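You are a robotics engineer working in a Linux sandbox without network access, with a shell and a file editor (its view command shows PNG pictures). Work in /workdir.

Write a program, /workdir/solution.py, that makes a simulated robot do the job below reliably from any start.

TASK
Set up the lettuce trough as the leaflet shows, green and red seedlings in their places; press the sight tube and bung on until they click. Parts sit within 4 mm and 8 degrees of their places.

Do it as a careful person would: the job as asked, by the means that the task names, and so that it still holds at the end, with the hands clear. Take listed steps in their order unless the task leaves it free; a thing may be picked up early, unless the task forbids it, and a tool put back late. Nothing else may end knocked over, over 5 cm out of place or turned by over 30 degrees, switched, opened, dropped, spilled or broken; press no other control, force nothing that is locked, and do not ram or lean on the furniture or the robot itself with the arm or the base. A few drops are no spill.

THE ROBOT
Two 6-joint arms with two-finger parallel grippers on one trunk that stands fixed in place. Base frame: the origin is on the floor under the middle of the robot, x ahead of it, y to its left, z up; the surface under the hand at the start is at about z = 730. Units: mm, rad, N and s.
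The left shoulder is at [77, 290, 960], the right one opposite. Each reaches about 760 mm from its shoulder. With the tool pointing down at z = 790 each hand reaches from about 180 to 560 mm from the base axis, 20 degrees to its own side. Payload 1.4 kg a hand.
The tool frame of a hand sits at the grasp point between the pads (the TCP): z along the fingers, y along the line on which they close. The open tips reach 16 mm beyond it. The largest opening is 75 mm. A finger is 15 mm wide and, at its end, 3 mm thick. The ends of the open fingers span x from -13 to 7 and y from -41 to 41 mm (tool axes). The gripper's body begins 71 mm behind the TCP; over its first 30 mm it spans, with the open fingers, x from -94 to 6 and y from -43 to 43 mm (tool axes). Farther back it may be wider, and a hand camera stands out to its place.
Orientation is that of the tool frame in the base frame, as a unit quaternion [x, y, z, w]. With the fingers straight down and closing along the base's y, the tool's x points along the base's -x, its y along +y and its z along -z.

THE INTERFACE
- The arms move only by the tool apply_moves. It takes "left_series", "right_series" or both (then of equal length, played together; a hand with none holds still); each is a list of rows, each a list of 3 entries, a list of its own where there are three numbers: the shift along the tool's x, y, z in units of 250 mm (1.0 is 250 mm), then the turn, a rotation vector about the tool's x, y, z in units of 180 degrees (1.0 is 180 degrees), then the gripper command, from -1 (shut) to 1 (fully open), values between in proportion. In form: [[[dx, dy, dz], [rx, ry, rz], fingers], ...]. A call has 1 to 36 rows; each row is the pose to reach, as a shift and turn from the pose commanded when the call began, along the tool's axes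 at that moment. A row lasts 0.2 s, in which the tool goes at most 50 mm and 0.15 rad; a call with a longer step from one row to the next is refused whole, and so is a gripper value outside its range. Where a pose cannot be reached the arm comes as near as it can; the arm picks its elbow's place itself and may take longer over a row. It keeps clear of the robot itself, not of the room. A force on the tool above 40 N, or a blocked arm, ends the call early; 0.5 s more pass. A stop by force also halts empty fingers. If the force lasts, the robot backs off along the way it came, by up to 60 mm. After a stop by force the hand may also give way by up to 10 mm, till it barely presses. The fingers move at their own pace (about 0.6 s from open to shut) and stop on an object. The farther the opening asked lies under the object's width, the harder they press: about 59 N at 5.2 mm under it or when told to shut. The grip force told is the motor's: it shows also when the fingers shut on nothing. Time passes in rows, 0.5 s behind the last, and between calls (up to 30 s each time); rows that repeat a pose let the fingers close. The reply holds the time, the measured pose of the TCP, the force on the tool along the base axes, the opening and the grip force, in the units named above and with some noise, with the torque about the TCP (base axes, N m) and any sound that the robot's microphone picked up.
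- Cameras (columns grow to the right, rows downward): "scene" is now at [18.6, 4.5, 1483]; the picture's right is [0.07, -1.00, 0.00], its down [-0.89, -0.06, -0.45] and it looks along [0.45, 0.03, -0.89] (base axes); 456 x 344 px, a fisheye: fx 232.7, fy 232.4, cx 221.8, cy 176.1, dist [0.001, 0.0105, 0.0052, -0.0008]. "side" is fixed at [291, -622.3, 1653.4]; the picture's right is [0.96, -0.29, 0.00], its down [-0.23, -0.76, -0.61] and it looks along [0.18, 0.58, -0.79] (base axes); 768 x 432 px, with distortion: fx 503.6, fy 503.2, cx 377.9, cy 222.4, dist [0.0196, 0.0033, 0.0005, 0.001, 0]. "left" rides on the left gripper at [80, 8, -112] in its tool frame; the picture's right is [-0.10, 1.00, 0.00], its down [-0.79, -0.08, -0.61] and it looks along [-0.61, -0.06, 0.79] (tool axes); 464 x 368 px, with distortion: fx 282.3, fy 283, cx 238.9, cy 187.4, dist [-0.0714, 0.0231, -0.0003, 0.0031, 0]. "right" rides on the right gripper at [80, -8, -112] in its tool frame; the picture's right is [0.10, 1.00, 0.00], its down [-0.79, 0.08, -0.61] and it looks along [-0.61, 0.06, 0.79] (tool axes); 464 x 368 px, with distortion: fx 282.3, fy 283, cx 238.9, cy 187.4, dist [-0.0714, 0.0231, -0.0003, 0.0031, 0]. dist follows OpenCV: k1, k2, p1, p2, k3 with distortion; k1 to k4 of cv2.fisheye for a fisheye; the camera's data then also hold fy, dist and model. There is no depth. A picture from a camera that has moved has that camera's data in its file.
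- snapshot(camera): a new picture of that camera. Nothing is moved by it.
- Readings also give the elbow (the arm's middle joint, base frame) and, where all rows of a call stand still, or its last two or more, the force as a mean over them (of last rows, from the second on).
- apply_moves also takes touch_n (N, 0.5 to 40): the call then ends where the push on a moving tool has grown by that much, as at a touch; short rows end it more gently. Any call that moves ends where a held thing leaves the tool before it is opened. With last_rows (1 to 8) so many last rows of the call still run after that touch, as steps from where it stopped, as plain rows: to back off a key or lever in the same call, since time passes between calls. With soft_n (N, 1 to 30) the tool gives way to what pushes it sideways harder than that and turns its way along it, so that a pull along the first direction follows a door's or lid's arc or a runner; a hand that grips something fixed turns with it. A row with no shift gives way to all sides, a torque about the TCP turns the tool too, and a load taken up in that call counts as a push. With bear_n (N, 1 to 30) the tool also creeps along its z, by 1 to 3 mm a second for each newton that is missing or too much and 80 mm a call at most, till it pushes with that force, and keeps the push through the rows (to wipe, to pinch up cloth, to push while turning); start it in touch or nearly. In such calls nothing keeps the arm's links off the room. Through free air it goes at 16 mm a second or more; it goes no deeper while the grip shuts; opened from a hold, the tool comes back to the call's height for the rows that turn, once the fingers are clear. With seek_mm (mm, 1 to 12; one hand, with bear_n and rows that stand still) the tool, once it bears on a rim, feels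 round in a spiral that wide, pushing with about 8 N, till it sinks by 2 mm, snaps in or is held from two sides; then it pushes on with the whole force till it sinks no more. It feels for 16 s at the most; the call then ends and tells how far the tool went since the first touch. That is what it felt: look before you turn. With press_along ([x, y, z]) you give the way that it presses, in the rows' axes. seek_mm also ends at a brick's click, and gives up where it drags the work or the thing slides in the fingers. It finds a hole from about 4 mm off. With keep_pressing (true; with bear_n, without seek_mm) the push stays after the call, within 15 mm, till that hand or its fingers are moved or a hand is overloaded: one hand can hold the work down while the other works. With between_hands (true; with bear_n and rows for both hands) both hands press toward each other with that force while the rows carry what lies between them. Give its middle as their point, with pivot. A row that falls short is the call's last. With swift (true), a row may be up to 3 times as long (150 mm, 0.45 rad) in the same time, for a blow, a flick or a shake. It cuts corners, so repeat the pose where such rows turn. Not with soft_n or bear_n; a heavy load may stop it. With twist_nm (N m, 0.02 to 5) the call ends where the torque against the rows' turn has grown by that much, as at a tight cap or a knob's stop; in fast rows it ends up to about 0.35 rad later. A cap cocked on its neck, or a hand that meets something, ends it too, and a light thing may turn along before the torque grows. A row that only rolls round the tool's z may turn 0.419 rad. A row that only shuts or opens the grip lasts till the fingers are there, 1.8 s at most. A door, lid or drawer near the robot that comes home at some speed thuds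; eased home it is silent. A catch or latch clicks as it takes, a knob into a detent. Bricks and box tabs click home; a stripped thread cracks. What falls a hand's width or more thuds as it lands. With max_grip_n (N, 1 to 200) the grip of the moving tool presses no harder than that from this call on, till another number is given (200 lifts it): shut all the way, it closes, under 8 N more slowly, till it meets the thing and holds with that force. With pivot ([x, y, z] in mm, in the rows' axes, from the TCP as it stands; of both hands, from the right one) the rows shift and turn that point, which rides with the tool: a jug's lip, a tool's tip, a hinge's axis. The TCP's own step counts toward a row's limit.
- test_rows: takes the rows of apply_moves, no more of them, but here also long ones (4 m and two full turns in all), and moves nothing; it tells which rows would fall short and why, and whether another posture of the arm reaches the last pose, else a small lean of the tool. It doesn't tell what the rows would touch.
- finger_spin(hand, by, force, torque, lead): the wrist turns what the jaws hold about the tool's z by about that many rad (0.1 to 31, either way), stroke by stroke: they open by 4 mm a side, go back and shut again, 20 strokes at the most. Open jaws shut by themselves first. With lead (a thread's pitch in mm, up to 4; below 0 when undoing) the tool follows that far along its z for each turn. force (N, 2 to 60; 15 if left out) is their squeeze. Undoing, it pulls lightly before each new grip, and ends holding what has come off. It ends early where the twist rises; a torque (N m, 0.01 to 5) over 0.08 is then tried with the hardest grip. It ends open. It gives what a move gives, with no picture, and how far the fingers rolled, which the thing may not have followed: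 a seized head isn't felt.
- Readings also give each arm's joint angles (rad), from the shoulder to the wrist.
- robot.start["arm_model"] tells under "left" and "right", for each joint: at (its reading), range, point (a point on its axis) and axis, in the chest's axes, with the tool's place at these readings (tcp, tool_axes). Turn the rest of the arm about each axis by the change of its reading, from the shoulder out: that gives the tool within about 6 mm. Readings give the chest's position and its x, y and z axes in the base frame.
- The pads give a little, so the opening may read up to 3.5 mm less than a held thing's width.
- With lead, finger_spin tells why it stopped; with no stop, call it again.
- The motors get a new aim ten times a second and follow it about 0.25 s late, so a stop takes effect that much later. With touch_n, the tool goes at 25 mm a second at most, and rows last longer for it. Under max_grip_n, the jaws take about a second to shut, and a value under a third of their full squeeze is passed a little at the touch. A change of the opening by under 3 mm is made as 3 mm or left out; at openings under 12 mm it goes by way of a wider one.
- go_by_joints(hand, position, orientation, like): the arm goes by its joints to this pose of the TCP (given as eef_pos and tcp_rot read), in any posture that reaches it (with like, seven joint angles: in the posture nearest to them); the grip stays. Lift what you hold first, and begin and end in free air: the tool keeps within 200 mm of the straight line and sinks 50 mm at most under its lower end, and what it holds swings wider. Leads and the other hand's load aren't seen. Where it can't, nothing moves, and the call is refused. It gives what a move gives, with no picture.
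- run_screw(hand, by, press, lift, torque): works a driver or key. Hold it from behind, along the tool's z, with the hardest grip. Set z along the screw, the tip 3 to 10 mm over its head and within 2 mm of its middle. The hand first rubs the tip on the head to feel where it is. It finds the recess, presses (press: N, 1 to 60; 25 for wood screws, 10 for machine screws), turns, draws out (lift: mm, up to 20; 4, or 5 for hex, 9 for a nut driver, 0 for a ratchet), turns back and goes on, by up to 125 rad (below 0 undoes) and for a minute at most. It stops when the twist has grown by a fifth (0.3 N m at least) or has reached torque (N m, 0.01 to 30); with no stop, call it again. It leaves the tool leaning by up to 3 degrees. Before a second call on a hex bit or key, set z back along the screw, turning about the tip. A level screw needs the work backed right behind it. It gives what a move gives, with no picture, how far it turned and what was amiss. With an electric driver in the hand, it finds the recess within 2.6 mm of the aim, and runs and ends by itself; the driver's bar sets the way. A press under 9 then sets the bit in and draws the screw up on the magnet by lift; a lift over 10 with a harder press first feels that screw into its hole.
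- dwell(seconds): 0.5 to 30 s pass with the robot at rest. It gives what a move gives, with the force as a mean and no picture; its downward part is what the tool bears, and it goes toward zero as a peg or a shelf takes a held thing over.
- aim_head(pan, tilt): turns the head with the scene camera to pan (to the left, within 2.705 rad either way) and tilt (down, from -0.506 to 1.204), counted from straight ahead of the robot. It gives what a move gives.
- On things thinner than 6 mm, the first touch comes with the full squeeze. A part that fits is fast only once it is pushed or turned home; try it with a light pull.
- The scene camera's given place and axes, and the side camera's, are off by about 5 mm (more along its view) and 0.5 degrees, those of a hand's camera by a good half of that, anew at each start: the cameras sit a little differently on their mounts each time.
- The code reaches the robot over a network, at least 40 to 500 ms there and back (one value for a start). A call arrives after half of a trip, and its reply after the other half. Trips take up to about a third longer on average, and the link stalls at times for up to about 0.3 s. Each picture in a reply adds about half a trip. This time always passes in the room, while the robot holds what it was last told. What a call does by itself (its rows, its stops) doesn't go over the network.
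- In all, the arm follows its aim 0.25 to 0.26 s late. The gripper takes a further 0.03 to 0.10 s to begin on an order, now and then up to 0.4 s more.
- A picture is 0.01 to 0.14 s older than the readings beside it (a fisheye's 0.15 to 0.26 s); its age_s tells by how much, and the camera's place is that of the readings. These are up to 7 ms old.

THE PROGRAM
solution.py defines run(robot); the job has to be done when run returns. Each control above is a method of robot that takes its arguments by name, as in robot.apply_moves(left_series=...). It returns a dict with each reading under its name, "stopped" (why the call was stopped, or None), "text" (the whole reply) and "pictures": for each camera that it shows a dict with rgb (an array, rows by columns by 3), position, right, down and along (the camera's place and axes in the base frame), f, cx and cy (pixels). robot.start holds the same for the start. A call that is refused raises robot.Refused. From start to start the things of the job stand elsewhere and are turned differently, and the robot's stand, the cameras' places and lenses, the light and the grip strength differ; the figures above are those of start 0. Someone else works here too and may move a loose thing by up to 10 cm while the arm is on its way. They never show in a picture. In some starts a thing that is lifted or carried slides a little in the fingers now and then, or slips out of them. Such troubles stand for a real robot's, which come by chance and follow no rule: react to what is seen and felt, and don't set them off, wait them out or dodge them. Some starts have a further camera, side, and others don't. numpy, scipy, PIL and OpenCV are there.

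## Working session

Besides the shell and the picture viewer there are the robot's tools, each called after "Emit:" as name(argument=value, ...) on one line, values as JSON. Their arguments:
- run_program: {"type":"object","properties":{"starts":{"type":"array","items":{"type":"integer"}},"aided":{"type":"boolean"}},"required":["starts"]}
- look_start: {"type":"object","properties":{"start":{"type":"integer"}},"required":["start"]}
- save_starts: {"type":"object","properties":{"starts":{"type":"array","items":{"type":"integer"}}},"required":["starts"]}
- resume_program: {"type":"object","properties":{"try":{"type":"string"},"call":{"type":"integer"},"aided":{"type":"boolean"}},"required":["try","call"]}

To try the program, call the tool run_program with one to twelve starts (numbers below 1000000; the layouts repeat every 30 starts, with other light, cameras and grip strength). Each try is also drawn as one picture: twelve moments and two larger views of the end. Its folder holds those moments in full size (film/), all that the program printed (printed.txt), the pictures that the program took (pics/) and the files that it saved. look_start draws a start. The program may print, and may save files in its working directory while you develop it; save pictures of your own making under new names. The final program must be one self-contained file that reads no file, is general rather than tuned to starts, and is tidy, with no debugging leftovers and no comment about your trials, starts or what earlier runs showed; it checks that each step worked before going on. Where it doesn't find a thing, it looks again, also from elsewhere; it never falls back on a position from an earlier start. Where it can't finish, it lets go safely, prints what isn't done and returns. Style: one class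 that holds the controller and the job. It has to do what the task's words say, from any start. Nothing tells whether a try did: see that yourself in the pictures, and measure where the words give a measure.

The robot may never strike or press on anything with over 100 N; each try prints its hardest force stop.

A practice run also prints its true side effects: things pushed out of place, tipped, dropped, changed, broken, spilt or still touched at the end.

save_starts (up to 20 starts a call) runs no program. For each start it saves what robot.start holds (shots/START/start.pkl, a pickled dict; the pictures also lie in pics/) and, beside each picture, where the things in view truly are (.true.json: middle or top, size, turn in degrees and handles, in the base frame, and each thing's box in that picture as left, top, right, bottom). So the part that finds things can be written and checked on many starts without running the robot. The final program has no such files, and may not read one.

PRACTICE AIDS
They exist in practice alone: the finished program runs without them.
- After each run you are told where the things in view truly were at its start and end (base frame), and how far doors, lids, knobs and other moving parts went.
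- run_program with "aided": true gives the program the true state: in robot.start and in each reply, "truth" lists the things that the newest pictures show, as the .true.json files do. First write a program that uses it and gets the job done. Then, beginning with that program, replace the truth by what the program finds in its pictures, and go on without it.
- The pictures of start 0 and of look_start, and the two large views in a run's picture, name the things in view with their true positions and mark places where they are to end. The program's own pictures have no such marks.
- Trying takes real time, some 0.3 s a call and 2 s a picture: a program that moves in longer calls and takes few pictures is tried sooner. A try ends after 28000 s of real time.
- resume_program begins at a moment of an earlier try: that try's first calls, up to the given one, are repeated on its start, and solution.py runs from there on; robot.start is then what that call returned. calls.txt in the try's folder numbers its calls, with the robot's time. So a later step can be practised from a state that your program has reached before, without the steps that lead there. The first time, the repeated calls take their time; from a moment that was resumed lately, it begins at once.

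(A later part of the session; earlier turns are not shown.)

```bash
cd /workdir/dev; cat src/00_head* src/10_geom* src/20_filter*
```

```text
"""Sets up the lettuce trough: float, lid, net cups, seedlings, bung and sight tube.

One Kalman filter holds the places of all things together with the errors of both arms and of the
cameras. Every picture corrects it by matching the outlines of the parts. Units: mm, rad, N.
"""
from contextlib import suppress
from types import SimpleNamespace as Record

import cv2
import numpy as np
from scipy.spatial import ConvexHull
from scipy.spatial.transform import Rotation

# The robot. Lists run over the six joints that turn, from the shoulder to the wrist.
TABLE_HEIGHT = 730.0
JOINTS = [0, 1, 3, 4, 5, 6]
STIFFNESS = np.array([80.0, 80.0, 80.0, 10.0, 10.0, 10.0]) * 1000   # N mm per rad
FRICTION = np.array([7.5, 24.0, 15.0, 15.0, 12.0, 11.0]) / 1000     # first guess of a moving joint's lag
RUN_UP = np.array([8.0, 16.0, 14.0, 16.0, 12.0, 12.0]) / 1000       # shortest stroke that ends cleanly
DRIFT = np.array([2.0, 3.0, 3.0, 4.0, 4.0, 4.0]) / 1000             # a reading's error that changes with posture
MID_POSTURE = np.array([0.0, 0.8, 1.3, 0.5, 1.57, 0.0])
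STRAIGHTEST_ELBOW, EASY_ELBOW = 0.55, 1.1
TURNS = np.radians([0, 12, -12, 24, -24, 36, -36, 50, -50])   # of a hand, away from its arm's line
SIDE_TILTS = np.radians([44, 48, 38, -32, -28, -36, -24, 30, 20, 10, 0, -10, -17])   # of a hand on a lying part
# Looking down on these points, to the left and to the right, covers all that the hands reach.
SEARCH_POINTS = [(590, 270), (470, 300), (420, 420), (510, 100), (300, 270), (300, 80)]
WIDEST = 75.0
FINGERTIP, PAD = np.array([6.0, 0.0, 15.0]), np.array([0.0, 0.0, 10.0])
# Cuts through a finger: z, x of its far edge and its thickness. Its near edge is at x = 7.
FINGER = np.array([[15, -3.5, 2.8], [5, -13, 4.5], [-13, -25, 7.3], [-38, -42, 18], [-54, -44, 25], [-64, -44, 25]])
# The fingers' outlines as the right hand's camera sees them, y counted from the pad.
FINGER_OUTLINES = {
    1: [[7.4, 24.3, -63.5], [6.2, 25.5, -54.6], [6.8, 7.4, -12.9], [6.6, 2.8, 14.1], [6.2, 0.2, 14.5],
        [-3.4, 0, 14], [-12.9, 0, 5], [-28.2, 0, -17.1], [-42.3, 0, -38.5]],
    -1: [[-38.1, 0, -36], [-27.7, 0, -17.4], [-13.9, 0, 5.2], [-3.5, 0, 14.8], [6.4, 0, 14.4],
         [6.4, -2.6, 14.2], [7.1, -7.1, -13.5], [7, -22.2, -49.6], [7, -22.9, -54.4], [5.9, -23.7, -71]]}

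# The kit. The frame of a part lies in the middle of its foot; trough and lid have the fittings at -y.
MAT_THICKNESS = 9.0
RIM_HEIGHT, LID_SEAT, FLOOR_HEIGHT, RING_HEIGHT = 66.5, 61.5, 4.0, 14.5
PLATE_BOTTOM, PLATE_TOP, SPIGOT_TOP = 6.0, 10.0, 17.0
CUP_SHOULDER, CUP_FLOOR, CUP_TOP = 33.0, 2.0, 44.0
BUNG_SHOULDER, TUBE_SEAT = 7.5, 11.0
CUP_HOLES = [(x, y) for x in (44.0, -44.0) for y in (108.0, 30.0, -48.0)]
FILL_HOLE, SPIGOT = (-30.0, -118.0), (30.0, -118.0)
PLANTING = ["red", "green", "red", "green", "red", "green"]   # the leaflet's view from above, as CUP_HOLES
# Taking: the fingertips hover, then go to the height bite, give or take play; there the part has that width.
# The grip is a force; without one the part is soft and only just pinched.
# Placing: with its foot at entry above the seat, and within tolerance of its axis, a part meets its opening.
# It is let go at release above the seat, or at most drop higher. Fallen over, its axis leans by lying.
FIELDS = "count height radius weight hover bite play width grip entry tolerance release drop lying".split()
PARTS = {kind: Record(**dict(zip(FIELDS, values))) for kind, values in {
    "float": (1, 88, 13, 0.1, 45, 62, 7, 6, 40, 10.5, 2.0, 0, 6, 1.57),
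    "lid": (1, 33, 82, 2.6, 62, 15, 6, 70, 200, 27, 2.0, 0, 2, None),
    "cup": (6, 44, 25, 0.1, 35, 29, 4.5, 50, 10, 33, 3.5, 7, 7, 1.35),
    "seedling": (6, 77, 16, 0.1, 58, 34, 4, 32, None, 42, 3.5, 15, 6, 1.5),
    "bung": (1, 20, 18, 0.1, 35, 11, 2, 36, 200, 7.5, 1.8, 0, 4.5, None),
    "tube": (1, 45, 13, 0.1, 40, 22, 6, 25, 45, 7, 1.8, 0, 4.5, 1.57)}.items()}
SMALL_PARTS = ("seedling", "cup", "bung", "float", "tube")
PRESSES = [(6, 12), (17,), (21,), (25, 29, 33, 33)]   # N, row by row; each group is followed by listening

# Colours as (brightness, red - green, blue - green) of log values, relative to the mat.
WHITE, BLACK, SOIL = (0.35, 0.16, -0.05), (-1.2, 0.09, 0.02), (-1.15, 0.38, -0.31)
ORANGE, BLUE, SCARLET = (-0.15, 0.58, -0.9), (-0.18, -0.28, 0.5), (-0.64, 1.0, -0.08)
SLATE = (-0.55, 0.02, 0.12)
LEAVES = {"red": (-1.2, 0.7, -0.08), "green": (-0.9, -0.22, -0.8)}
# Mixes of red, green and blue in which a part stands out from what lies behind it.
LIGHTER, DARKER = (0.34, 0.33, 0.33), (-0.34, -0.33, -0.33)
REDDER, BLUER, YELLOWER = (1.0, -0.5, -0.5), (-0.7, -0.3, 1.0), (0.7, 0.0, -0.7)
BROWNER, PURPLER, COOLER = (0.2, -0.5, -0.7), (0.25, -2.0, 1.55), (-1.5, 0.6, 0.9)


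def rot(vector):
    return cv2.Rodrigues(np.asarray(vector, float))[0]


def rotvec(matrix):
    return Rotation.from_matrix(matrix).as_rotvec()


def pose(position=(0, 0, 0), axes=np.eye(3)):
    place = np.eye(4)
    place[:3, :3], place[:3, 3] = axes, position
    return place


def nudge(step):
    return pose(step[:3], rot(step[3:]))


def inverse(place):
    return pose(-place[:3, :3].T @ place[:3, 3], place[:3, :3].T)


def carry(place, points):
    return np.asarray(points) @ place[:3, :3].T + place[:3, 3]


def raised(place, height):
    return pose([0, 0, height]) @ place


def between(start, end, share):
    turn = rotvec(start[:3, :3].T @ end[:3, :3])
    return pose(start[:3, 3] + share * (end[:3, 3] - start[:3, 3]), start[:3, :3] @ rot(share * turn))


def apart(start, end):
    """Distance and angle between two poses."""
    return np.linalg.norm(end[:3, 3] - start[:3, 3]), np.linalg.norm(rotvec(start[:3, :3].T @ end[:3, :3]))


def lean(place):
    return np.arccos(np.clip(place[2, 2], -1, 1))


def heading(place):
    return np.arctan2(-place[0, 1], place[1, 1])


def hand_axes(yaw, tilt):
    """Tool axes with a level closing line and the fingers leaning ahead by tilt."""
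    return rot([0, 0, yaw]) @ rot([0, -tilt, 0]) @ np.diag([-1.0, 1.0, -1.0])


def twists(place):
    """Turns a small step in a frame's own axes into a motion (v, w) that moves a point X by v + w x X."""
    axes = place[:3, :3]
    return np.block([[axes, np.cross(place[:3, 3], axes.T).T], [np.zeros((3, 3)), axes]])


def unit(vectors):
    return vectors / (np.linalg.norm(vectors, axis=-1, keepdims=True) + 1e-12)


def forward(arm, joints):
    """The tool's pose at these joint angles, with a point on each joint's axis and that axis."""
    link, points, axes = np.eye(4), [], []
    for point, axis, angle in zip(arm.points, arm.axes, joints - arm.at):
        points.append(carry(link, point))
        axes.append(link[:3, :3] @ axis)
        turn = rot(axis * angle)
        link = link @ pose(point - turn @ point, turn)
    return link @ arm.home, np.array(points), np.array(axes)


def backward(arm, goal, joints):
    """Joint angles near the given ones that put the tool at goal, and by how far they miss it."""
    for _ in range(30):
        tool, points, axes = forward(arm, joints)
        error = np.r_[goal[:3, 3] - tool[:3, 3], 200 * rotvec(goal[:3, :3] @ tool[:3, :3].T)]
        if np.abs(error).max() < 0.02:
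            break
        slope = np.c_[np.cross(axes, tool[:3, 3] - points), 200 * axes].T
        step = np.linalg.solve(slope.T @ slope + 20 * np.eye(6), slope.T @ error)
        joints = np.clip(joints + step * min(1, 0.3 / np.abs(step).max()), arm.lowest, arm.highest)
    return joints, np.linalg.norm(error)


def weight_torques(arm, joints):
    """Rough torque of the arm's own weight on each joint, in N m."""
    tool, points, axes = forward(arm, joints)
    middles = np.vstack([points[0], (points[1:4] + points[2:5]) / 2, points[5], points[5] + 50 * tool[:3, 2]])
    weights = np.outer([0, 1.5, 1.0, 0.45, 0.4, 0.6], [0, 0, -9.81e-3])
    return np.array([axes[j] @ np.cross(middles[j:] - points[j], weights[j:]).sum(0) for j in range(6)])


def circle(radius, z, centre=(0, 0), corners=24):
    angles = np.arange(corners) * 2 * np.pi / corners
    radius *= 1 + (np.pi / corners) ** 2 / 3
    return np.c_[centre[0] + radius * np.cos(angles), centre[1] + radius * np.sin(angles), np.full(corners, z)]


def lathe(*profile, centre=(0, 0), corners=24):
    return np.vstack([circle(radius, z, centre, corners) for radius, z in profile])


def lattice(*axes):
    return np.stack(np.meshgrid(*axes, indexing="ij"), -1).reshape(-1, len(axes)).astype(float)


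def rectangle(x, y, z):
    return np.array([[x, y, z], [x, -y, z], [-x, -y, z], [-x, y, z]], float)


def solid(points, cue=None, colour=None, hollow=False):
    """A convex piece. With a cue its outline is looked for; a hollow one neither hides nor blocks."""
    hull = ConvexHull(points)
    faces, corner = np.nonzero(hull.neighbors > np.arange(len(hull.simplices))[:, None])
    centre = points.mean(0)
    return Record(points=points, cue=cue, colour=colour, hollow=hollow, centre=centre, faces=hull.equations,
                  radius=np.linalg.norm(points - centre, axis=1).max(),
                  planes=np.unique(hull.equations.round(3), axis=0),
                  sides=np.c_[faces, hull.neighbors[faces, corner]],
                  starts=points[hull.simplices[faces, (corner + 1) % 3]],
                  ends=points[hull.simplices[faces, (corner + 2) % 3]])


def outside(piece, points):
    """How far points lie outside a solid."""
    return (points @ piece.planes[:, :3].T + piece.planes[:, 3]).max(1)


def rim(points, cue, wall=0.0, wall_weight=0.3):
    """A level edge that runs with the material on its right, above a wall of that height."""
    return Record(starts=points, ends=np.roll(points, -1, 0), cue=cue, wall=wall, wall_weight=wall_weight)


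def shape(solids=(), rims=(), lines=(), slack=0.25, dark=False):
    """Slack is how far the real outline may lie from this one. Dark shapes show no edge against each other."""
    return Record(solids=solids, rims=rims, lines=lines, slack=slack, dark=dark)


def kit_shapes():
    plate = PLATE_TOP - PLATE_BOTTOM
    holes = [circle(22.3, PLATE_TOP, hole) for hole in CUP_HOLES] + [circle(14, PLATE_TOP, FILL_HOLE)]
    tub = np.vstack([rectangle(x - inset, y - inset, z) for x, y in ((79.5, 144.5), (74.5, 149.5))
                     for inset, z in ((2.5, 0), (0, 2.5), (0, RIM_HEIGHT))])
    walls = [lattice((k * 77, k * 80), (-146, 146), (0, RIM_HEIGHT)) for k in (-1, 1)]
    walls += [lattice((-76, 76), (k * 147, k * 150), (0, RIM_HEIGHT)) for k in (-1, 1)]
    return {
        "mat": shape([solid(lattice((-169.5, 169.5), (-429, 429), (-MAT_THICKNESS, 0)), hollow=True)],
                     [rim(rectangle(169.5, 429, 0), COOLER, 2, 0.3)], slack=1.0),
        "trough": shape([solid(tub, PURPLER, SLATE, hollow=True), *map(solid, walls),
                         solid(lathe((18, FLOOR_HEIGHT), (18, RING_HEIGHT), centre=SPIGOT), LIGHTER, hollow=True)],
                        [rim(circle(14, RING_HEIGHT, SPIGOT), LIGHTER, 0, 0)], slack=0.35),
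        "lid": shape([solid(lattice((-82, 82), (-152, 152), (PLATE_BOTTOM, PLATE_TOP))),
                      solid(lattice((-5, 5), (-35, 35), (PLATE_TOP, 33))),
                      solid(lathe((9, PLATE_TOP), (9, SPIGOT_TOP), centre=SPIGOT, corners=12))],
                     [rim(edge, LIGHTER, plate) for edge in holes + [rectangle(82, 152, PLATE_TOP)]]
                     + [rim(circle(5.6, SPIGOT_TOP, SPIGOT), LIGHTER, 0, 0.5)]),
        "float": shape([solid(lathe((11.9, 0), (12.9, 1), (12.9, 29), (10.9, 31)), LIGHTER, WHITE),
                        solid(lathe((2.9, 31), (2.9, 83.5), (0.8, 87.5), corners=12), REDDER, SCARLET)]),
        "cup": shape([solid(lathe((25.1, CUP_SHOULDER), (25.1, CUP_TOP - 1), (24.1, CUP_TOP)), DARKER, BLACK),
                      solid(lathe((16.8, 0), (21, CUP_SHOULDER)), DARKER, BLACK)], dark=True),
        "seedling": shape([solid(lathe((12.4, 0), (13.2, 1.5), (16, 42), (16, 48), (13, 51)), BROWNER, SOIL),
                           solid(lathe((5, 52), (15, 59), (15, 68), (5, 77), corners=8))], slack=0.4, dark=True),
        "planted": shape([solid(lathe((13.3, 0), (16, 47.5))),
                          solid(lathe((5, 49), (17, 58), (17, 70), (5, 79), corners=8))], dark=True),
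        "bung": shape([solid(lathe((18.1, BUNG_SHOULDER), (18.1, 18), (16.1, 20)), YELLOWER, ORANGE),
                       solid(lathe((13, 0), (13, BUNG_SHOULDER)))]),
        "tube": shape([solid(lathe((12, 40), (12, 43), (10.2, 45)), BLUER, BLUE),
                       solid(lathe((12.2, 0), (12.2, 5)), BLUER), solid(lathe((11.4, 5), (11.4, 40)))]),
    }


def resting(form, spot, yaw, pitch):
    """The pose of a part that rests on a level surface, with the middle of its first piece over a spot."""
    axes = rot([0, 0, yaw]) @ rot([0, pitch, 0])
    lowest = min((piece.points @ axes[2]).min() for piece in form.solids)
    return pose(spot - np.r_[(axes @ form.solids[0].centre)[:2], lowest], axes)


def finger_points(sign):
    return np.array([[x, sign * y, z] for z, far, thick in FINGER for x in (7, far) for y in (0, thick)])


def hand_cloud(opening):
    """Balls (x, y, z, radius) over a hand's surface; the fingertips, which work close to things, count less."""
    balls = []
    for z in (15, 5, -5, -15, -27, -40, -54):
        far, thick = (np.interp(-z, -FINGER[:, 0], FINGER[:, k]) for k in (1, 2))
        sides = [sign * (opening / 2 + y) for sign in (1, -1) for y in (0, thick)]
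        balls += [[*point, -6 if z > 0 else 0] for point in lattice(np.linspace(7, far, 3), sides, [z])]
    balls += [[*point, 0] for point in lattice((7, -25, -60, -94), np.linspace(-62, 62, 9), (-64, -82, -100))]
    balls += [[-44, 0, z, 40] for z in (-120, -160, -200)] + [[x, 0, -119, 9] for x in range(0, 80, 12)]
    return np.array(balls + [[86, y, -120, 17] for y in (-7, 7)], float)


def outline(form, eye, gap):
    """Points on a shape's outline as seen from eye, about gap (rad) apart, or None if it shows none."""
    pieces = [(line[:-1], line[1:], DARKER, 1.0, 0) for line in form.lines]
    for index, piece in enumerate(form.solids):
        if piece.cue is not None:
            front = piece.faces @ np.r_[eye, 1] > 0
            border = front[piece.sides[:, 0]] != front[piece.sides[:, 1]]
            starts, ends = piece.starts[border], piece.ends[border]
            flip = (np.cross(starts - eye, ends - eye) @ (piece.centre - eye) < 0)[:, None]
            pieces.append((np.where(flip, ends, starts), np.where(flip, starts, ends), piece.cue, 1.0, index))
    for index, edge in enumerate(form.rims, len(form.solids)):
        if eye[2] > edge.starts[0, 2] + 5:
            outward = unit(np.cross([0, 0, 1], edge.ends - edge.starts))
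            walled = (outward * unit(eye - edge.starts)).sum(1) > 0.1
            # Close by, the foot of the wall shows as an edge of its own; from afar it blurs with the top.
            close = edge.wall > 0.8 * gap * np.linalg.norm(eye - edge.starts, axis=1).min()
            drop = [0, 0, edge.wall if close else edge.wall / 2]
            pieces.append((edge.starts[~walled], edge.ends[~walled], edge.cue, 1.0, index))
            pieces.append((edge.starts[walled] - drop, edge.ends[walled] - drop, edge.cue, edge.wall_weight, index))
    columns = []
    for starts, ends, cue, weight, index in pieces:
        if len(starts) and weight:
            lengths = np.linalg.norm(unit(starts - eye) - unit(ends - eye), axis=1) + 1e-9
            count = max(4, int(lengths.sum() / gap))
            along = np.interp((np.arange(count) + 0.5) / count * lengths.sum(), np.r_[0, lengths.cumsum()],
                              np.arange(len(lengths) + 1))
            k = along.astype(int)
            columns.append((starts[k] + (along - k)[:, None] * (ends - starts)[k], unit(ends - starts)[k],
                            np.tile(cue, (count, 1)), np.full(count, weight), np.full(count, index)))
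    if not columns:
        return None
    return Record(**dict(zip(("points", "tangents", "cues", "weights", "pieces"), map(np.concatenate, zip(*columns)))))


def subset(edges, keep):
    return Record(**{name: column[keep] for name, column in vars(edges).items()})


def crossed(piece, eye, points, grow, beyond):
    """Which rays from the eye enter a solid, grown by a margin, before they are that far beyond their point."""
    lengths = np.linalg.norm(points - eye, axis=1)
    rays = (points - eye) / lengths[:, None]
    offset = piece.centre - eye
    hit = offset @ offset - (rays @ offset) ** 2 < (piece.radius + grow) ** 2
    if hit.any():
        slopes = rays[hit] @ piece.planes[:, :3].T
        steps = (grow - piece.planes @ np.r_[eye, 1]) / np.where(slopes == 0, 1e-12, slopes)
        enter, leave = np.where(slopes < 0, steps, 0).max(1), np.where(slopes >= 0, steps, 1e9).min(1)
        hit[hit] = (enter < leave) & (enter < lengths[hit] + beyond)
    return hit


def project(picture, points):
    """Pixels of points given in the camera's axes."""
    depth = np.maximum(points[..., 2], 1.0)
    x, y, d = points[..., 0] / depth, points[..., 1] / depth, picture["dist"]
    r2 = x * x + y * y
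    if picture["model"] == "fisheye":
        radius = np.sqrt(r2) + 1e-12
        angle = np.arctan(radius)
        scale = angle * np.polyval([*d[::-1], 1], angle ** 2) / radius
        u, v = x * scale, y * scale
    else:
        scale = 1 + r2 * (d[0] + r2 * (d[1] + r2 * d[4]))
        u = x * scale + 2 * d[2] * x * y + d[3] * (r2 + 2 * x * x)
        v = y * scale + d[2] * (r2 + 2 * y * y) + 2 * d[3] * x * y
    return np.stack([picture["f"] * u + picture["cx"], picture["fy"] * v + picture["cy"]], -1)


def framed(picture, points, border=4):
    pixels = project(picture, points)
    size = np.array(picture["rgb"].shape[1::-1])
    inside = ((pixels > border) & (pixels < size - 1 - border)).all(-1)
    return inside & (points[..., 2] > 25) & (np.hypot(points[..., 0], points[..., 1]) < 1.5 * points[..., 2])


def given_pose(picture):
    axes = np.array([picture["right"], picture["down"], picture["along"]]).T
    return pose(picture["position"], Rotation.from_matrix(axes).as_matrix())


def sample(image, pixels):
    grid = np.atleast_2d(pixels[..., 0]).astype(np.float32), np.atleast_2d(pixels[..., 1]).astype(np.float32)
    return cv2.remap(image, *grid, cv2.INTER_LINEAR, borderMode=cv2.BORDER_REPLICATE).reshape(*pixels.shape[:-1], -1)


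def tone(logs):
    return np.stack([logs.mean(-1), logs[..., 0] - logs[..., 1], logs[..., 2] - logs[..., 1]], -1)


def likeness(tones, colour):
    spread = np.array([0.3, 0.12, 0.15]) + 0.3 * np.abs(colour)
    return np.exp(-0.5 * (((tones - colour) / spread) ** 2).sum(-1))


def contrast(view, pixels, normals, cues, half=1.5):
    """How well the picture shows an edge at these pixels, from -0.3 to 1."""
    step = sample(view.logs, pixels - half * normals) - sample(view.logs, pixels + half * normals)
    return np.clip((step * cues).sum(-1) / 0.25, -0.3, 1)


def find_edges(view, pixels, normals, cues, reach):
    """The offset of the best edge along each normal, within its reach, and that edge's strength."""
    steps = np.arange(-reach.max() - 1.5, reach.max() + 1.6, 0.5)
    line = pixels[:, None] + steps[:, None] * normals[:, None]
    across = (normals[:, ::-1] * [-1, 1])[:, None]
    profile = sum(sample(view.image, line + k * across) for k in (-1, 0, 1)) / 3
    value = (profile * cues[:, None]).sum(2)
    slope = (value[:, :-4] - value[:, 4:] + value[:, 1:-3] - value[:, 3:-1]) / 2
    strength, steps = slope / (profile.mean(2)[:, 2:-2] + 20), steps[2:-2]
    score = (np.minimum(strength, 0.25) + 0.3 * strength) * np.exp(-0.5 * (steps / reach[:, None]) ** 2)
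    peak = (slope[:, 1:-1] >= slope[:, :-2]) & (slope[:, 1:-1] > slope[:, 2:]) & (abs(steps[1:-1]) <= reach[:, None])
    best, rows = np.where(peak, score[:, 1:-1], -1).argmax(1) + 1, np.arange(len(pixels))
    before, top, after = (slope[rows, best + k] for k in (-1, 0, 1))
    offset = steps[best] + 0.5 * np.clip(0.5 * (before - after) / np.minimum(before - 2 * top + after, -1e-6), -1, 1)
    return offset, np.where(peak[rows, best - 1], strength[rows, best], 0)


class TroughJob:
    """Estimates where everything is, moves the arms and does the job."""

    def __init__(self, robot):
        self.robot = robot
        self.reading = robot.start
        self.state, self.spread = np.zeros(0), np.zeros((0, 0))
        self.shapes = kit_shapes()
        self.table = self.new_body(None, pose([0, 0, TABLE_HEIGHT]), [0, 0, 12, 0, 0, 0])
        self.head = self.new_body(None, np.eye(4), [6, 6, 8, 0.016, 0.012, 0.012], name="scene", mat_tone=None)
        self.left, self.right = self.new_arm("left", 1), self.new_arm("right", -1)
        self.things = [self.new_thing(kind) for kind in ("trough", "mat")]
        self.things += [self.new_thing(kind) for kind, part in PARTS.items() for _ in range(part.count)]
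        self.trough, self.mat, self.lid = (self.all_of(kind)[0] for kind in ("trough", "mat", "lid"))
        self.seats = self.leaflet_steps()
        self.snapped, self.glance = False, 0.45

    def leaflet_steps(self):
        def seat(kind, parent, spot, colour=None):
            return Record(kind=kind, parent=parent, spot=np.array(spot), colour=colour, thing=None, tries=0)
        cup_foot = PLATE_TOP - CUP_SHOULDER
        planting = sorted(zip(CUP_HOLES, PLANTING), key=lambda pair: -pair[0][0] - pair[0][1])
        return [seat("float", self.trough, (*SPIGOT, FLOOR_HEIGHT)), seat("lid", self.trough, (0, 0, LID_SEAT)),
                *[seat("cup", self.lid, (*hole, cup_foot)) for hole in CUP_HOLES[2::-1] + CUP_HOLES[:2:-1]],
                *[seat("seedling", self.lid, (*hole, cup_foot + CUP_FLOOR), colour) for hole, colour in planting],
                seat("bung", self.lid, (*FILL_HOLE, PLATE_TOP - BUNG_SHOULDER)),
                seat("tube", self.lid, (*SPIGOT, TUBE_SEAT))]

    # ---- The filter: unknowns, and the frames that depend on them

    def allot(self, sigmas):
        slots = np.arange(len(sigmas)) + len(self.state)
        self.state = np.r_[self.state, np.zeros(len(sigmas))]
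        self.spread = np.pad(self.spread, (0, len(sigmas)))
        self.spread[slots, slots] = np.square(sigmas)
        return slots

    def new_body(self, parent, base, sigmas, **more):
        """A frame that lies near base in its parent's frame."""
        return Record(key=object(), parent=parent, base=base, slots=self.allot(sigmas), side=None, **more)

    def new_thing(self, kind):
        return self.new_body(self.table, np.eye(4), [0] * 6, kind=kind, form=self.shapes[kind], lost=True,
                             seen=False, sought=False, seated=False, alarm=0.45, votes=dict.fromkeys(LEAVES, 0.0))

    def known(self):
        """The things that aren't lost and don't ride on a lost trough."""
        return [thing for thing in self.things if not thing.lost and not (thing.seated and self.trough.lost)]

    def all_of(self, kind):
        return [thing for thing in self.things if thing.kind == kind]

    def has_seen(self, kind):
        return any(thing.seen for thing in self.all_of(kind))

    def lose(self, thing):
        thing.form, thing.lost, thing.sought, thing.seated = self.shapes[thing.kind], True, False, False

    def fallen(self, thing):
        return lean(self.place(thing)) > 0.3

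    def new_arm(self, side, sign):
        start, model = self.robot.start, self.robot.start["arm_model"][side]
        chest = pose(start["chest position"], Rotation.from_matrix(np.transpose(start["chest axes"])).as_matrix())
        limits, at = np.array(model["range"])[JOINTS], np.array(model["at"])[JOINTS]
        home = chest @ pose(model["tcp"], Rotation.from_matrix(np.transpose(model["tool_axes"])).as_matrix())
        arm = Record(
            side=side, sign=sign, at=at, lowest=limits[:, 0], highest=limits[:, 1], home=home,
            points=carry(chest, np.array(model["point"])[JOINTS]),
            axes=unit(np.array(model["axis"])[JOINTS] @ chest[:3, :3].T),
            joints=at, joints_seen=at, way=np.zeros(6), command=home, opening=WIDEST, held=None, hold=None, origin=None,
            width=WIDEST, squeeze=0.0, sighted=False, lag=np.array([-FRICTION, FRICTION]), strokes=np.zeros((2, 6)),
            # Per joint: zero, scale, give under weight, backlash, and what changes with every move.
            joint_errors=np.array([self.allot(np.broadcast_to(sigmas, 6)) for sigmas in (
                0.035, 0.015, [0.003, 0.003, 0.005, 0.01, 0.01, 0.01], 0.003, 0.002)]),
            foot_errors=self.allot([6, 6, 6, 0.01, 0.01, 0.01]), tool_errors=self.allot([2, 2, 2, 0.01, 0.01, 0.01]))
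        arm.camera = self.new_body(arm, inverse(home) @ given_pose(start["pictures"][side]),
                                   [3.5, 3.5, 6, 0.004, 0.004, 0.004], name=side, mat_tone=None)
        arm.fingers = [self.new_body(arm, np.eye(4), [0] * 6, kind="finger", sign=k, form=shape(
            [solid(finger_points(k))], lines=[(np.array(FINGER_OUTLINES[-k * sign]) * [1, -sign, 1])[::sign]],
            dark=True))
            for k in (1, -1)]
        arm.palm = self.new_body(arm, np.eye(4), [0] * 6, kind="palm",
                                 form=shape([solid(lattice((-94, 7), (-62, 62), (-130, -63)))]))
        return arm

    def joint_terms(self, arm, joints, way):
        """What each joint error is multiplied by."""
        return np.array([np.ones(6), joints - MID_POSTURE, weight_torques(arm, joints), way, np.ones(6)])

    def foot(self, arm):
        return pose(arm.points[0]) @ nudge(self.state[arm.foot_errors]) @ pose(-arm.points[0])

    def frame(self, body):
        """The true pose of a body or a hand, and the motion that each unknown gives it."""
        motions = np.zeros((6, len(self.state)))
        if body is None:
            return np.eye(4), motions
        if body.side:
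            terms = self.joint_terms(body, body.joints, body.way)
            tool, points, axes = forward(body, body.joints + (terms * self.state[body.joint_errors]).sum(0))
            place = self.foot(body) @ tool @ nudge(self.state[body.tool_errors])
            motions[:, body.joint_errors] = np.c_[np.cross(points, axes), axes].T[:, None] * terms
            motions[:, body.foot_errors] = twists(pose(body.points[0]))
            motions[:, body.tool_errors] = twists(place)
            return place, motions
        place, motions = self.frame(body.parent)
        place = place @ body.base @ nudge(self.state[body.slots])
        motions[:, body.slots] = twists(place)
        return place, motions

    def place(self, body):
        return self.frame(body)[0]

    def loosen(self, body, sigmas, pivot=np.eye(4)):
        """Adds doubt about a body's place, along and about the axes of a pivot given in its own frame."""
        modes = twists(pivot) * sigmas
        self.spread[np.ix_(body.slots, body.slots)] += modes @ modes.T

    def assume(self, body, parent, place, sigmas, pivot=np.eye(4)):
        """Forgets where a body was and takes it to be near this place, riding on parent."""
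        body.parent, body.base = parent, inverse(self.place(parent)) @ place
        self.state[body.slots] = 0
        self.spread[body.slots] = self.spread[:, body.slots] = 0
        self.loosen(body, sigmas, pivot)

    def let_drift(self, arm):
        """The part of an arm's error that no term explains changes as the arm moves."""
        kept = np.exp(-np.linalg.norm(arm.joints - arm.joints_seen) / 0.3)
        slots, arm.joints_seen = arm.joint_errors[-1], arm.joints
        self.state[slots] *= kept
        self.spread[slots] *= kept
        self.spread[:, slots] *= kept
        self.spread[slots, slots] += (1 - kept ** 2) * DRIFT ** 2 + 0.0007 ** 2
        self.spread[arm.tool_errors, arm.tool_errors] += np.square([0.2, 0.2, 0.2, 0.0003, 0.0003, 0.0003])
```

```bash
cd /workdir/dev; cat src/50_job*
```

```text
    # ---- Finding, taking and placing

    def survey(self):
        """Looks with the head for the large things and for parts not yet seen; if need be, it is aimed elsewhere."""
        for arm in (self.left, self.right):
            self.park(arm)
        for pan, tilt in ((0, 0.95), (0.3, 0.8), (-0.3, 1.1)):
            self.note(self.robot.aim_head(pan=pan, tilt=tilt))
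            view = self.look(self.head)
            self.spot_large(view)
            if not (self.mat.lost or self.trough.lost or self.lid.lost):
                break
        for kind in SMALL_PARTS:
            if not self.has_seen(kind) and self.head.mat_tone is not None:
                self.adopt_parts(view, kind, self.guess_parts(view, kind), 0.5)

    def overlook(self, point, turn):
        """Looks down on a point with a hand's camera, as steeply as its arm allows and turned off the arm's line."""
        arm, other = self.arms_for(point - [0, 100, 0])
        yaw = self.bearing(arm, point) + turn
        point = np.clip(self.support(point)[1] + rot([0, 0, yaw]) @ [50, 0, 0], [330, -420, 0], [680, 420, np.inf])
        places = [self.viewpoint(arm, point, 330, slope, yaw) for slope in (1.25, 1.1, 0.95, 0.8)]
        self.park(other)
        arm.opening = WIDEST
        self.travel(arm, next((place for place in places if self.reaches(arm, place)), places[-1]))
        return self.look(arm.camera)

    def calibrate(self):
        """Shows each hand's camera many things at once, so that a moved thing isn't taken for an error of the arm."""
        for arm in (self.left, self.right):
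            self.spread[arm.joint_errors[0], arm.joint_errors[0]] += 0.02 ** 2
            for ahead, turn in ((0, -0.3), (70, 0.1)):
                self.overlook(carry(self.place(self.trough), [ahead, arm.sign * 190, 0]), arm.sign * turn)

    def search(self, everywhere):
        """Looks for what is newly lost: for parts where they were last seen and, if asked, all over the table."""
        if self.mat.lost or self.trough.lost or self.lid.lost:
            self.survey()
            if not self.trough.lost:
                self.calibrate()
        for kind in SMALL_PARTS:
            wanted = [thing for thing in self.all_of(kind) if thing.lost and not thing.sought]
            points = [self.place(thing)[:3, 3] + [ahead, 0, 0] for ahead in (10, 70) for thing in wanted if thing.seen]
            if everywhere or not self.has_seen(kind):
                points += [np.array([x, sign * y, 0]) for x, y in SEARCH_POINTS for sign in (-1, 1)]
            for point in points:
                if self.trough.lost:
                    return
                if any(thing.lost for thing in wanted):
                    self.search_at(point, kind)
            for thing in wanted:
                thing.sought = not self.trough.lost

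    def search_at(self, point, kind):
        """Looks round a point with a hand's camera; what that suggests is checked from another side."""
        self.glance = -self.glance
        guesses = self.guess_parts(self.overlook(point, self.glance), kind)
        if guesses:
            view = self.overlook(guesses[0][1][:3, 3], -self.glance)
            self.adopt_parts(view, kind, self.sweep(view, kind, guesses, 4, 1), 0.25)

    def holds(self, arm, kind, place, tilt):
        """Places of the hand that hold a part standing at this place, the most natural first."""
        point = carry(place, [0, 0, PARTS[kind].bite])
        yaws = [heading(place)] if kind == "lid" else self.bearing(arm, point) + TURNS
        return [pose(point - hand_axes(yaw, tilt) @ FINGERTIP, hand_axes(yaw, tilt)) for yaw in yaws]

    def roomiest(self, arm, places, opening, obstacles, lift):
        """Of the places that the hand reaches, also lifted, the one with most room and a bent elbow: (merit, place)."""
        best, balls = (-100, None), hand_cloud(opening)
        for rank, place in enumerate(places):
            merit = min(self.clearance(obstacles, balls, place), 14) - 0.6 * rank
            if merit > best[0]:
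                joints = [self.joints_for(arm, raised(place, up), MID_POSTURE) for up in (0, lift)]
                if joints[0] is not None and joints[1] is not None:
                    merit -= 12 * max(EASY_ELBOW - joints[0][2], 0)
                    best = max(best, (merit, place), key=lambda pair: pair[0])
        return best

    def plan_hold(self, arm, thing, seat):
        """The place of the hand, in the part's frame, that suits both where it stands and its seat."""
        part, obstacles, best = PARTS[thing.kind], self.obstacles(thing), (-12, None)
        for tilt in np.radians(np.arange(20, 61, 3)):
            cost = 6 * tilt + 40 * max(tilt - 0.8, 0)
            merit, hold = self.roomiest(arm, self.holds(arm, thing.kind, self.place(thing), tilt),
                                        min(part.width + 24, WIDEST), obstacles, part.hover)
            if merit - cost > best[0]:
                merit = min(merit, self.roomiest(arm, self.holds(arm, thing.kind, seat, tilt),
                                                 part.width + 10, obstacles, 50)[0])
                if merit - cost > best[0]:
                    best = merit - cost, inverse(self.place(thing)) @ hold
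        return best[1]

    def offset(self, arm, goal):
        """How far the hand is from goal: ahead, sideways and up."""
        return rot([0, 0, -heading(goal)]) @ (self.place(arm)[:3, 3] - goal[:3, 3])

    def close_in(self, arm, thing, hold, cameras):
        """Brings the open fingers round a part, looking on the way. False if it isn't where it was thought to be."""
        part, planned = PARTS[thing.kind], self.place(thing)
        narrow, play = arm.opening - part.width < 16, 2.5 if self.fallen(thing) else part.play
        self.travel(arm, raised(planned @ hold, part.hover))
        for ease in np.arange(0, 2, 0.2):
            for camera in cameras:
                self.look(camera, thing if ease == 0 else None)
            if thing.lost or apart(planned, self.place(thing))[0] > 15:
                return False
            goal = self.place(thing) @ hold
            ahead, aside, up = self.offset(arm, goal)
            if max(abs(ahead) - 3, abs(aside) - 3.5, abs(up) - play) < ease:
                return True
            if not narrow:
                self.settle(arm, goal)
            elif up < 12 or up > 35 and abs(aside) < 1.2 + ease / 2:
                self.slide(arm, goal)
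            else:
                self.settle(arm, raised(goal, part.hover))
        return False

    def grips(self, arm, part):
        return arm.squeeze > 1 and max(part.width - 6, 2) < arm.width < part.width + 4

    def grip(self, arm, part):
        """Closes the fingers on a part; on a soft one from just outside, by the shortest stroke that they make."""
        if part.grip:
            self.set_fingers(arm, 0, part.grip)
        else:
            self.set_fingers(arm, part.width + 0.8)
            for _ in range(2):
                if not self.grips(arm, part):
                    self.set_fingers(arm, arm.width - 2.5)
        return self.grips(arm, part)

    def fetch(self, arm, thing, hold, cameras, colour=None):
        """Takes a part and lifts it a little. False if it isn't in the hand after that."""
        part = PARTS[thing.kind]
        opening = arm.opening = min(part.width + 24, WIDEST)
        if not self.close_in(arm, thing, hold, cameras) or self.unlike(thing, colour) > 0:
            return False
        if not self.grip(arm, part):
            self.set_fingers(arm, opening)
            self.lose(thing)
            return False
        hand, place = self.place(arm), self.place(thing)
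        aside = (inverse(hand) @ place @ [0, 0, part.bite, 1])[1]
        place = pose(-aside * hand[:3, 1]) @ place
        self.assume(thing, arm, place, [1.2, 0.5, 1.2, 0.012, 0.03, 0.012], inverse(place) @ hand)
        arm.held, arm.hold, arm.origin = thing, hold, place
        self.slide(arm, raised(hand, 30), 8, np.zeros(3) if thing is self.lid else None)
        return self.still_held(arm, cameras)

    def still_held(self, arm, cameras):
        thing = arm.held
        for camera in cameras:
            self.look(camera)
        if self.grips(arm, PARTS[thing.kind]):
            return True
        self.assume(thing, self.table, self.place(thing), [0] * 6)
        self.lose(thing)
        arm.held = None
        return False

    def hand_for(self, arm, seat, yaw=None):
        """The place of the hand that puts what it holds on seat; a round part is turned so that the hand has that yaw.

        A part that has come to lean in the fingers is righted as far as the arm's reach allows.
        """
        hold = inverse(self.place(arm.held)) @ self.place(arm)
        turned = seat @ pose(axes=rot([0, 0, 0 if yaw is None else yaw - heading(seat @ hold)]))
        places = [turned @ pose(axes=between(np.eye(4), arm.hold @ inverse(hold), share)[:3, :3]) @ hold
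                  for share in (0, 0.25, 0.5, 0.75, 1)]
        return next((place for place in places if self.reaches(arm, place)), places[0])

    def choose_yaw(self, arm, place):
        yaws = self.bearing(arm, place[:3, 3]) + TURNS
        places = [self.hand_for(arm, place, yaw) for yaw in yaws]
        best = self.roomiest(arm, places, arm.width + 10, self.obstacles(), 40)[1]
        return heading(places[0] if best is None else best)

    def seat_place(self, seat, height=0.0):
        return self.place(seat.parent) @ pose(seat.spot + [0, 0, height])

    def misfit(self, thing, seat):
        """How far a part's foot is beside and above its seat, and how much it leans."""
        there = inverse(self.seat_place(seat)) @ self.place(thing)
        return np.hypot(*there[:2, 3]), there[2, 3], lean(there)

    def rub_in(self, arm, seat, yaw):
        """Spirals the held part in on its seat under a light push, so that it drops in where it fits."""
        height, path = self.misfit(arm.held, seat)[1] - 1, [arm.joints]
        for share in np.linspace(0, 1, 33):
            reach, angle = 5.5 * min(0.5 + 8 * share, 1.1 * (1 - share)), 8 * np.pi * share
            place = self.seat_place(seat, height) @ pose([reach * np.cos(angle), reach * np.sin(angle), 0])
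            path.append(self.within_reach(arm, self.hand_for(arm, place, yaw), path[-1]))
        self.follow(arm, path[1:], np.array([0, 0, -2.0]))

    def lower(self, arm, seat, yaw, cameras):
        """Lines the held part up and lowers it into its opening. False if it doesn't get in, or fell."""
        part, last, tries = PARTS[seat.kind], None, 0
        for _ in range(14):
            if not self.still_held(arm, cameras) or self.trough.lost:
                return False
            beside, above, _ = self.misfit(arm.held, seat)
            # A part that is let go above its seat is held so that the fingertips stay clear of the opening.
            bite = carry(inverse(self.place(arm.held)) @ self.place(arm), FINGERTIP)[2]
            release = part.release and part.release + part.bite - bite
            if beside < 5 and -5 < above - release < part.drop:
                return True
            inside = beside < 5 and above < part.entry - 3.5
            if last == "down" and not part.release and above < part.entry + 4:
                last = "rub"
                self.rub_in(arm, seat, yaw)
            elif inside and (last, seat.kind) != ("rub", "lid") or last in (None, "over") and \
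                    beside < part.tolerance + 0.3 * tries and above < part.entry + 16:
                last, tries = "down", 0
                self.slide(arm, self.hand_for(arm, self.seat_place(seat, release), yaw), 7, np.zeros(3))
            else:
                last, tries = "over", tries + 1
                self.settle(arm, self.hand_for(arm, self.seat_place(seat, part.entry + 7), yaw))
        return False

    def press_home(self, arm):
        """Pushes the held part straight down, harder and harder, till it clicks."""
        joints, force, self.snapped = arm.joints, 0, False
        tool, points, axes = forward(arm, joints)
        give = np.cross(axes, carry(tool, FINGERTIP) - points) @ [0, 0, -1] / STIFFNESS
        for forces in PRESSES:
            force = forces[-1] * self.send(arm, [forward(arm, joints + give * force)[0] for force in forces], np.inf)
            if self.snapped or not force:
                break
        if force:
            self.send(arm, [forward(arm, joints + give * force)[0] for force in np.linspace(force, 0, 6)[1:]])
        return self.snapped

    def let_go(self, arm, thing, parent, place, sigmas):
        """Opens the fingers and lifts the hand clear; the part is then expected at this place, riding on parent."""
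        part, arm.held, thing.lost = PARTS[thing.kind], None, False
        self.set_fingers(arm, min(part.width + 13, WIDEST), part.grip or 200)
        self.assume(thing, parent, place, sigmas)
        self.slide(arm, raised(self.place(arm), part.height - part.bite + 18))
        arm.opening = min(part.width + 30, WIDEST)

    def put_down(self, arm, place):
        """Sets the held part down on the table at this place."""
        thing, goal = arm.held, place @ arm.hold
        self.travel(arm, raised(goal, 30))
        if self.still_held(arm, [arm.camera]):
            self.settle(arm, raised(goal, 1))
            support = self.table if thing is self.lid else self.support(place[:3, 3])[0]
            self.let_go(arm, thing, support, place, [0] * 6)
            self.unsettle(thing)

    # ---- Standing up a part that has fallen over

    def shifts(self, arm, kind, start, targets, obstacles, margin):
        """The holds and targets by which the arm can move a lying part, with that margin to all else."""
        part = PARTS[kind]
        balls, point = hand_cloud(min(part.width + 24, WIDEST)), carry(start, [0, 0, part.bite + 7])

        def fits(hand):
            return self.clearance(obstacles, balls, hand) > margin and \
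                self.reaches(arm, hand) and self.reaches(arm, raised(hand, 60))

        for tilt in SIDE_TILTS:
            for axes in (hand_axes(heading(start), tilt), hand_axes(heading(start) + np.pi, tilt)):
                hand = pose(point - axes @ PAD, axes)
                if fits(hand):
                    hold = inverse(start) @ hand
                    yield from ((hold, target) for target in targets if fits(target @ hold))

    def plan_righting(self, arm, thing):
        """A hold on a fallen part and a free place where it then stands, or else lies so that it can be stood up."""
        obstacles, start = self.obstacles(thing), self.place(thing)
        spots = lattice((-230, -115, -75, -35, 5), arm.sign * np.array([220, 270, 320]), [0])
        spots = np.array([self.support(spot)[1] for spot in carry(self.place(self.mat), spots)])
        room = np.min([outside(piece, carry(into, spots + [0, 0, 20]))
                       for into, piece in self.obstacles(thing, self.mat)], axis=0)
        spots = spots[np.argsort(0.3 * abs(spots[:, 0] - 470) - np.minimum(room, 130))[:4]]
        upright, lying = ([resting(thing.form, spot, self.bearing(arm, spot) + turn, pitch)
                           for spot in spots for turn in np.radians(np.arange(0, 360, 30))]
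                          for pitch in (0, PARTS[thing.kind].lying))
        for margin in (12, 5):
            plan = next(self.shifts(arm, thing.kind, start, upright, obstacles, margin), None)
            if plan is None and any(self.shifts(arm, thing.kind, start, [start], obstacles, margin)):
                handy = [place for place in lying
                         if any(self.shifts(arm, thing.kind, place, upright, obstacles, margin))]
                plan = next(self.shifts(arm, thing.kind, start, handy, obstacles, margin), None)
            if plan:
                return plan
        return None

    def stand_up(self, thing):
        """One attempt to stand a fallen part up, or to bring it nearer to that. False if there is no way."""
        arm, other = self.arms_for(self.place(thing)[:3, 3] - [0, 100, 0])
        plan = self.plan_righting(arm, thing)
        if plan:
            self.park(other)
            if self.fetch(arm, thing, plan[0], [arm.camera]):
                self.put_down(arm, plan[1])
        return bool(plan)

    # ---- The job

    def unlike(self, thing, colour):
        """How much more a seedling's leaves have looked like another colour than this one."""
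        return max(thing.votes.values()) - thing.votes[colour] if colour else 0

    def advance(self, seat):
        """Works on a seat with the handiest loose part, standing and near ones first. False if none can be taken."""
        loose = [thing for thing in self.all_of(seat.kind)
                 if not thing.lost and not thing.seated and self.unlike(thing, seat.colour) < 0.5]
        loose.sort(key=lambda thing: (self.unlike(thing, seat.colour), self.fallen(thing),
                                      self.misfit(thing, seat)[0] > 30, np.hypot(*self.place(thing)[:2, 3])))
        for thing in loose:
            try:
                if not (self.stand_up(thing) if self.fallen(thing) else self.install(seat, thing)):
                    continue
            except (RuntimeError, self.robot.Refused) as trouble:
                print(f"trouble with a {seat.kind}: {trouble}")
            self.put_back()
            seat.tries += 1
            if not seat.thing and seat.tries % 4 == 0:
                self.calibrate()
            return True
        return False

    def put_back(self):
        """Returns what a hand still holds to where it was taken from."""
        for arm in (self.left, self.right):
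            if arm.held:
                self.put_down(arm, arm.origin)

    def shows_seated(self, view, thing, seat):
        """Whether a picture shows the part in its seat. Of a planted seedling only the leaves show."""
        if seat.colour:
            return self.leaf_colours(view, thing).get(seat.colour, 0) > 0.22
        (count, match), (beside, above, tilt) = self.evidence(view.parts, thing), self.misfit(thing, seat)
        return count >= 8 and match > 0.5 and max(beside, abs(above)) < 5 and tilt < 0.13

    def sits_well(self, thing, seat, cameras):
        """Looks whether a part that was let go is in its seat; if that doesn't show, once more from above."""
        if seat.colour:
            thing.form = self.shapes["planted"]
        views = [self.look(camera) for camera in cameras]
        return any(self.shows_seated(view, thing, seat) for view in views) or not thing.lost and any(
            self.shows_seated(self.overlook(self.seat_place(seat)[:3, 3], turn), thing, seat) for turn in (0, 0.4))

    def install(self, seat, thing):
        """One attempt to put a standing part in a seat. False if neither hand has a way to do it."""
        for arm in self.arms_for(self.place(thing)[:3, 3]):
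            hold = self.plan_hold(arm, thing, self.seat_place(seat, PARTS[seat.kind].release))
            if hold is not None:
                self.transfer(seat, thing, arm, hold)
                return True
        return False

    def transfer(self, seat, thing, arm, hold):
        """Takes a part to its seat and checks it there; one that doesn't go in is kept in the hand."""
        part, other, cameras = PARTS[seat.kind], self.left if arm is self.right else self.right, [arm.camera]
        if thing is self.lid:
            other.opening, cameras = WIDEST, [other.camera, arm.camera]
            corner = carry(self.place(self.trough), [20, other.sign * 110, 70])
            self.travel(other, self.viewpoint(other, corner, 280, 0.6, -0.7 * other.sign))
        else:
            self.park(other)
        self.fetch(arm, thing, hold, cameras, seat.colour)
        for _ in range(3):
            if not arm.held or self.trough.lost:
                return
            yaw = None if thing is self.lid else self.choose_yaw(arm, self.seat_place(seat, part.release))
            self.travel(arm, self.hand_for(arm, self.seat_place(seat, max(part.entry + 12, 30)), yaw))
            needs_click = seat.kind in ("bung", "tube")
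            home = self.lower(arm, seat, yaw, cameras) and (not needs_click or self.press_home(arm))
            # A part that has slipped out right over its seat may well have dropped into it.
            if home or not arm.held and self.misfit(thing, seat)[0] < 12:
                sigmas = [1, 1, 1, 0.02, 0.02, 0]
                if thing is self.lid:
                    sigmas = [0.7, 0.7, 0.4, 0.003, 0.003, 0.004]
                    self.loosen(self.trough, [1.5, 1.5, 0, 0, 0, 0.008])
                self.let_go(arm, thing, seat.parent, self.seat_place(seat), sigmas)
                if self.sits_well(thing, seat, cameras) and (home or not needs_click):
                    seat.thing, thing.seated = thing, True
                elif seat.colour:
                    self.lose(thing)

    def work(self):
        """Fills the seats in the leaflet's order; within one step, a seat that nothing can be done for waits."""
        self.wake()
        self.search(True)
        for kind in PARTS:
            idle = 0
            while seats := [seat for seat in self.seats if seat.kind == kind and not seat.thing]:
                self.search(False)
                if self.trough.lost or not any(self.advance(seat) for seat in seats if seat.tries < 12):
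                    idle += 1
                    if idle > 2:
                        return
                    for thing in self.all_of(kind):
                        if not thing.seated:
                            self.lose(thing)
                    self.search(True)

    def clear_hands(self):
        for arm in (self.left, self.right):
            if arm.held:
                self.set_fingers(arm, WIDEST)
                arm.held = None
            self.park(arm)

    def run(self):
        for stage in (self.work, self.put_back, self.clear_hands):
            try:
                stage()
            except (RuntimeError, self.robot.Refused) as trouble:
                print("stopped:", trouble)
        missing = [f"{seat.colour} {seat.kind}" if seat.colour else seat.kind for seat in self.seats if not seat.thing]
        print("not done: " + ", ".join(missing) if missing else "the trough is set up")
```

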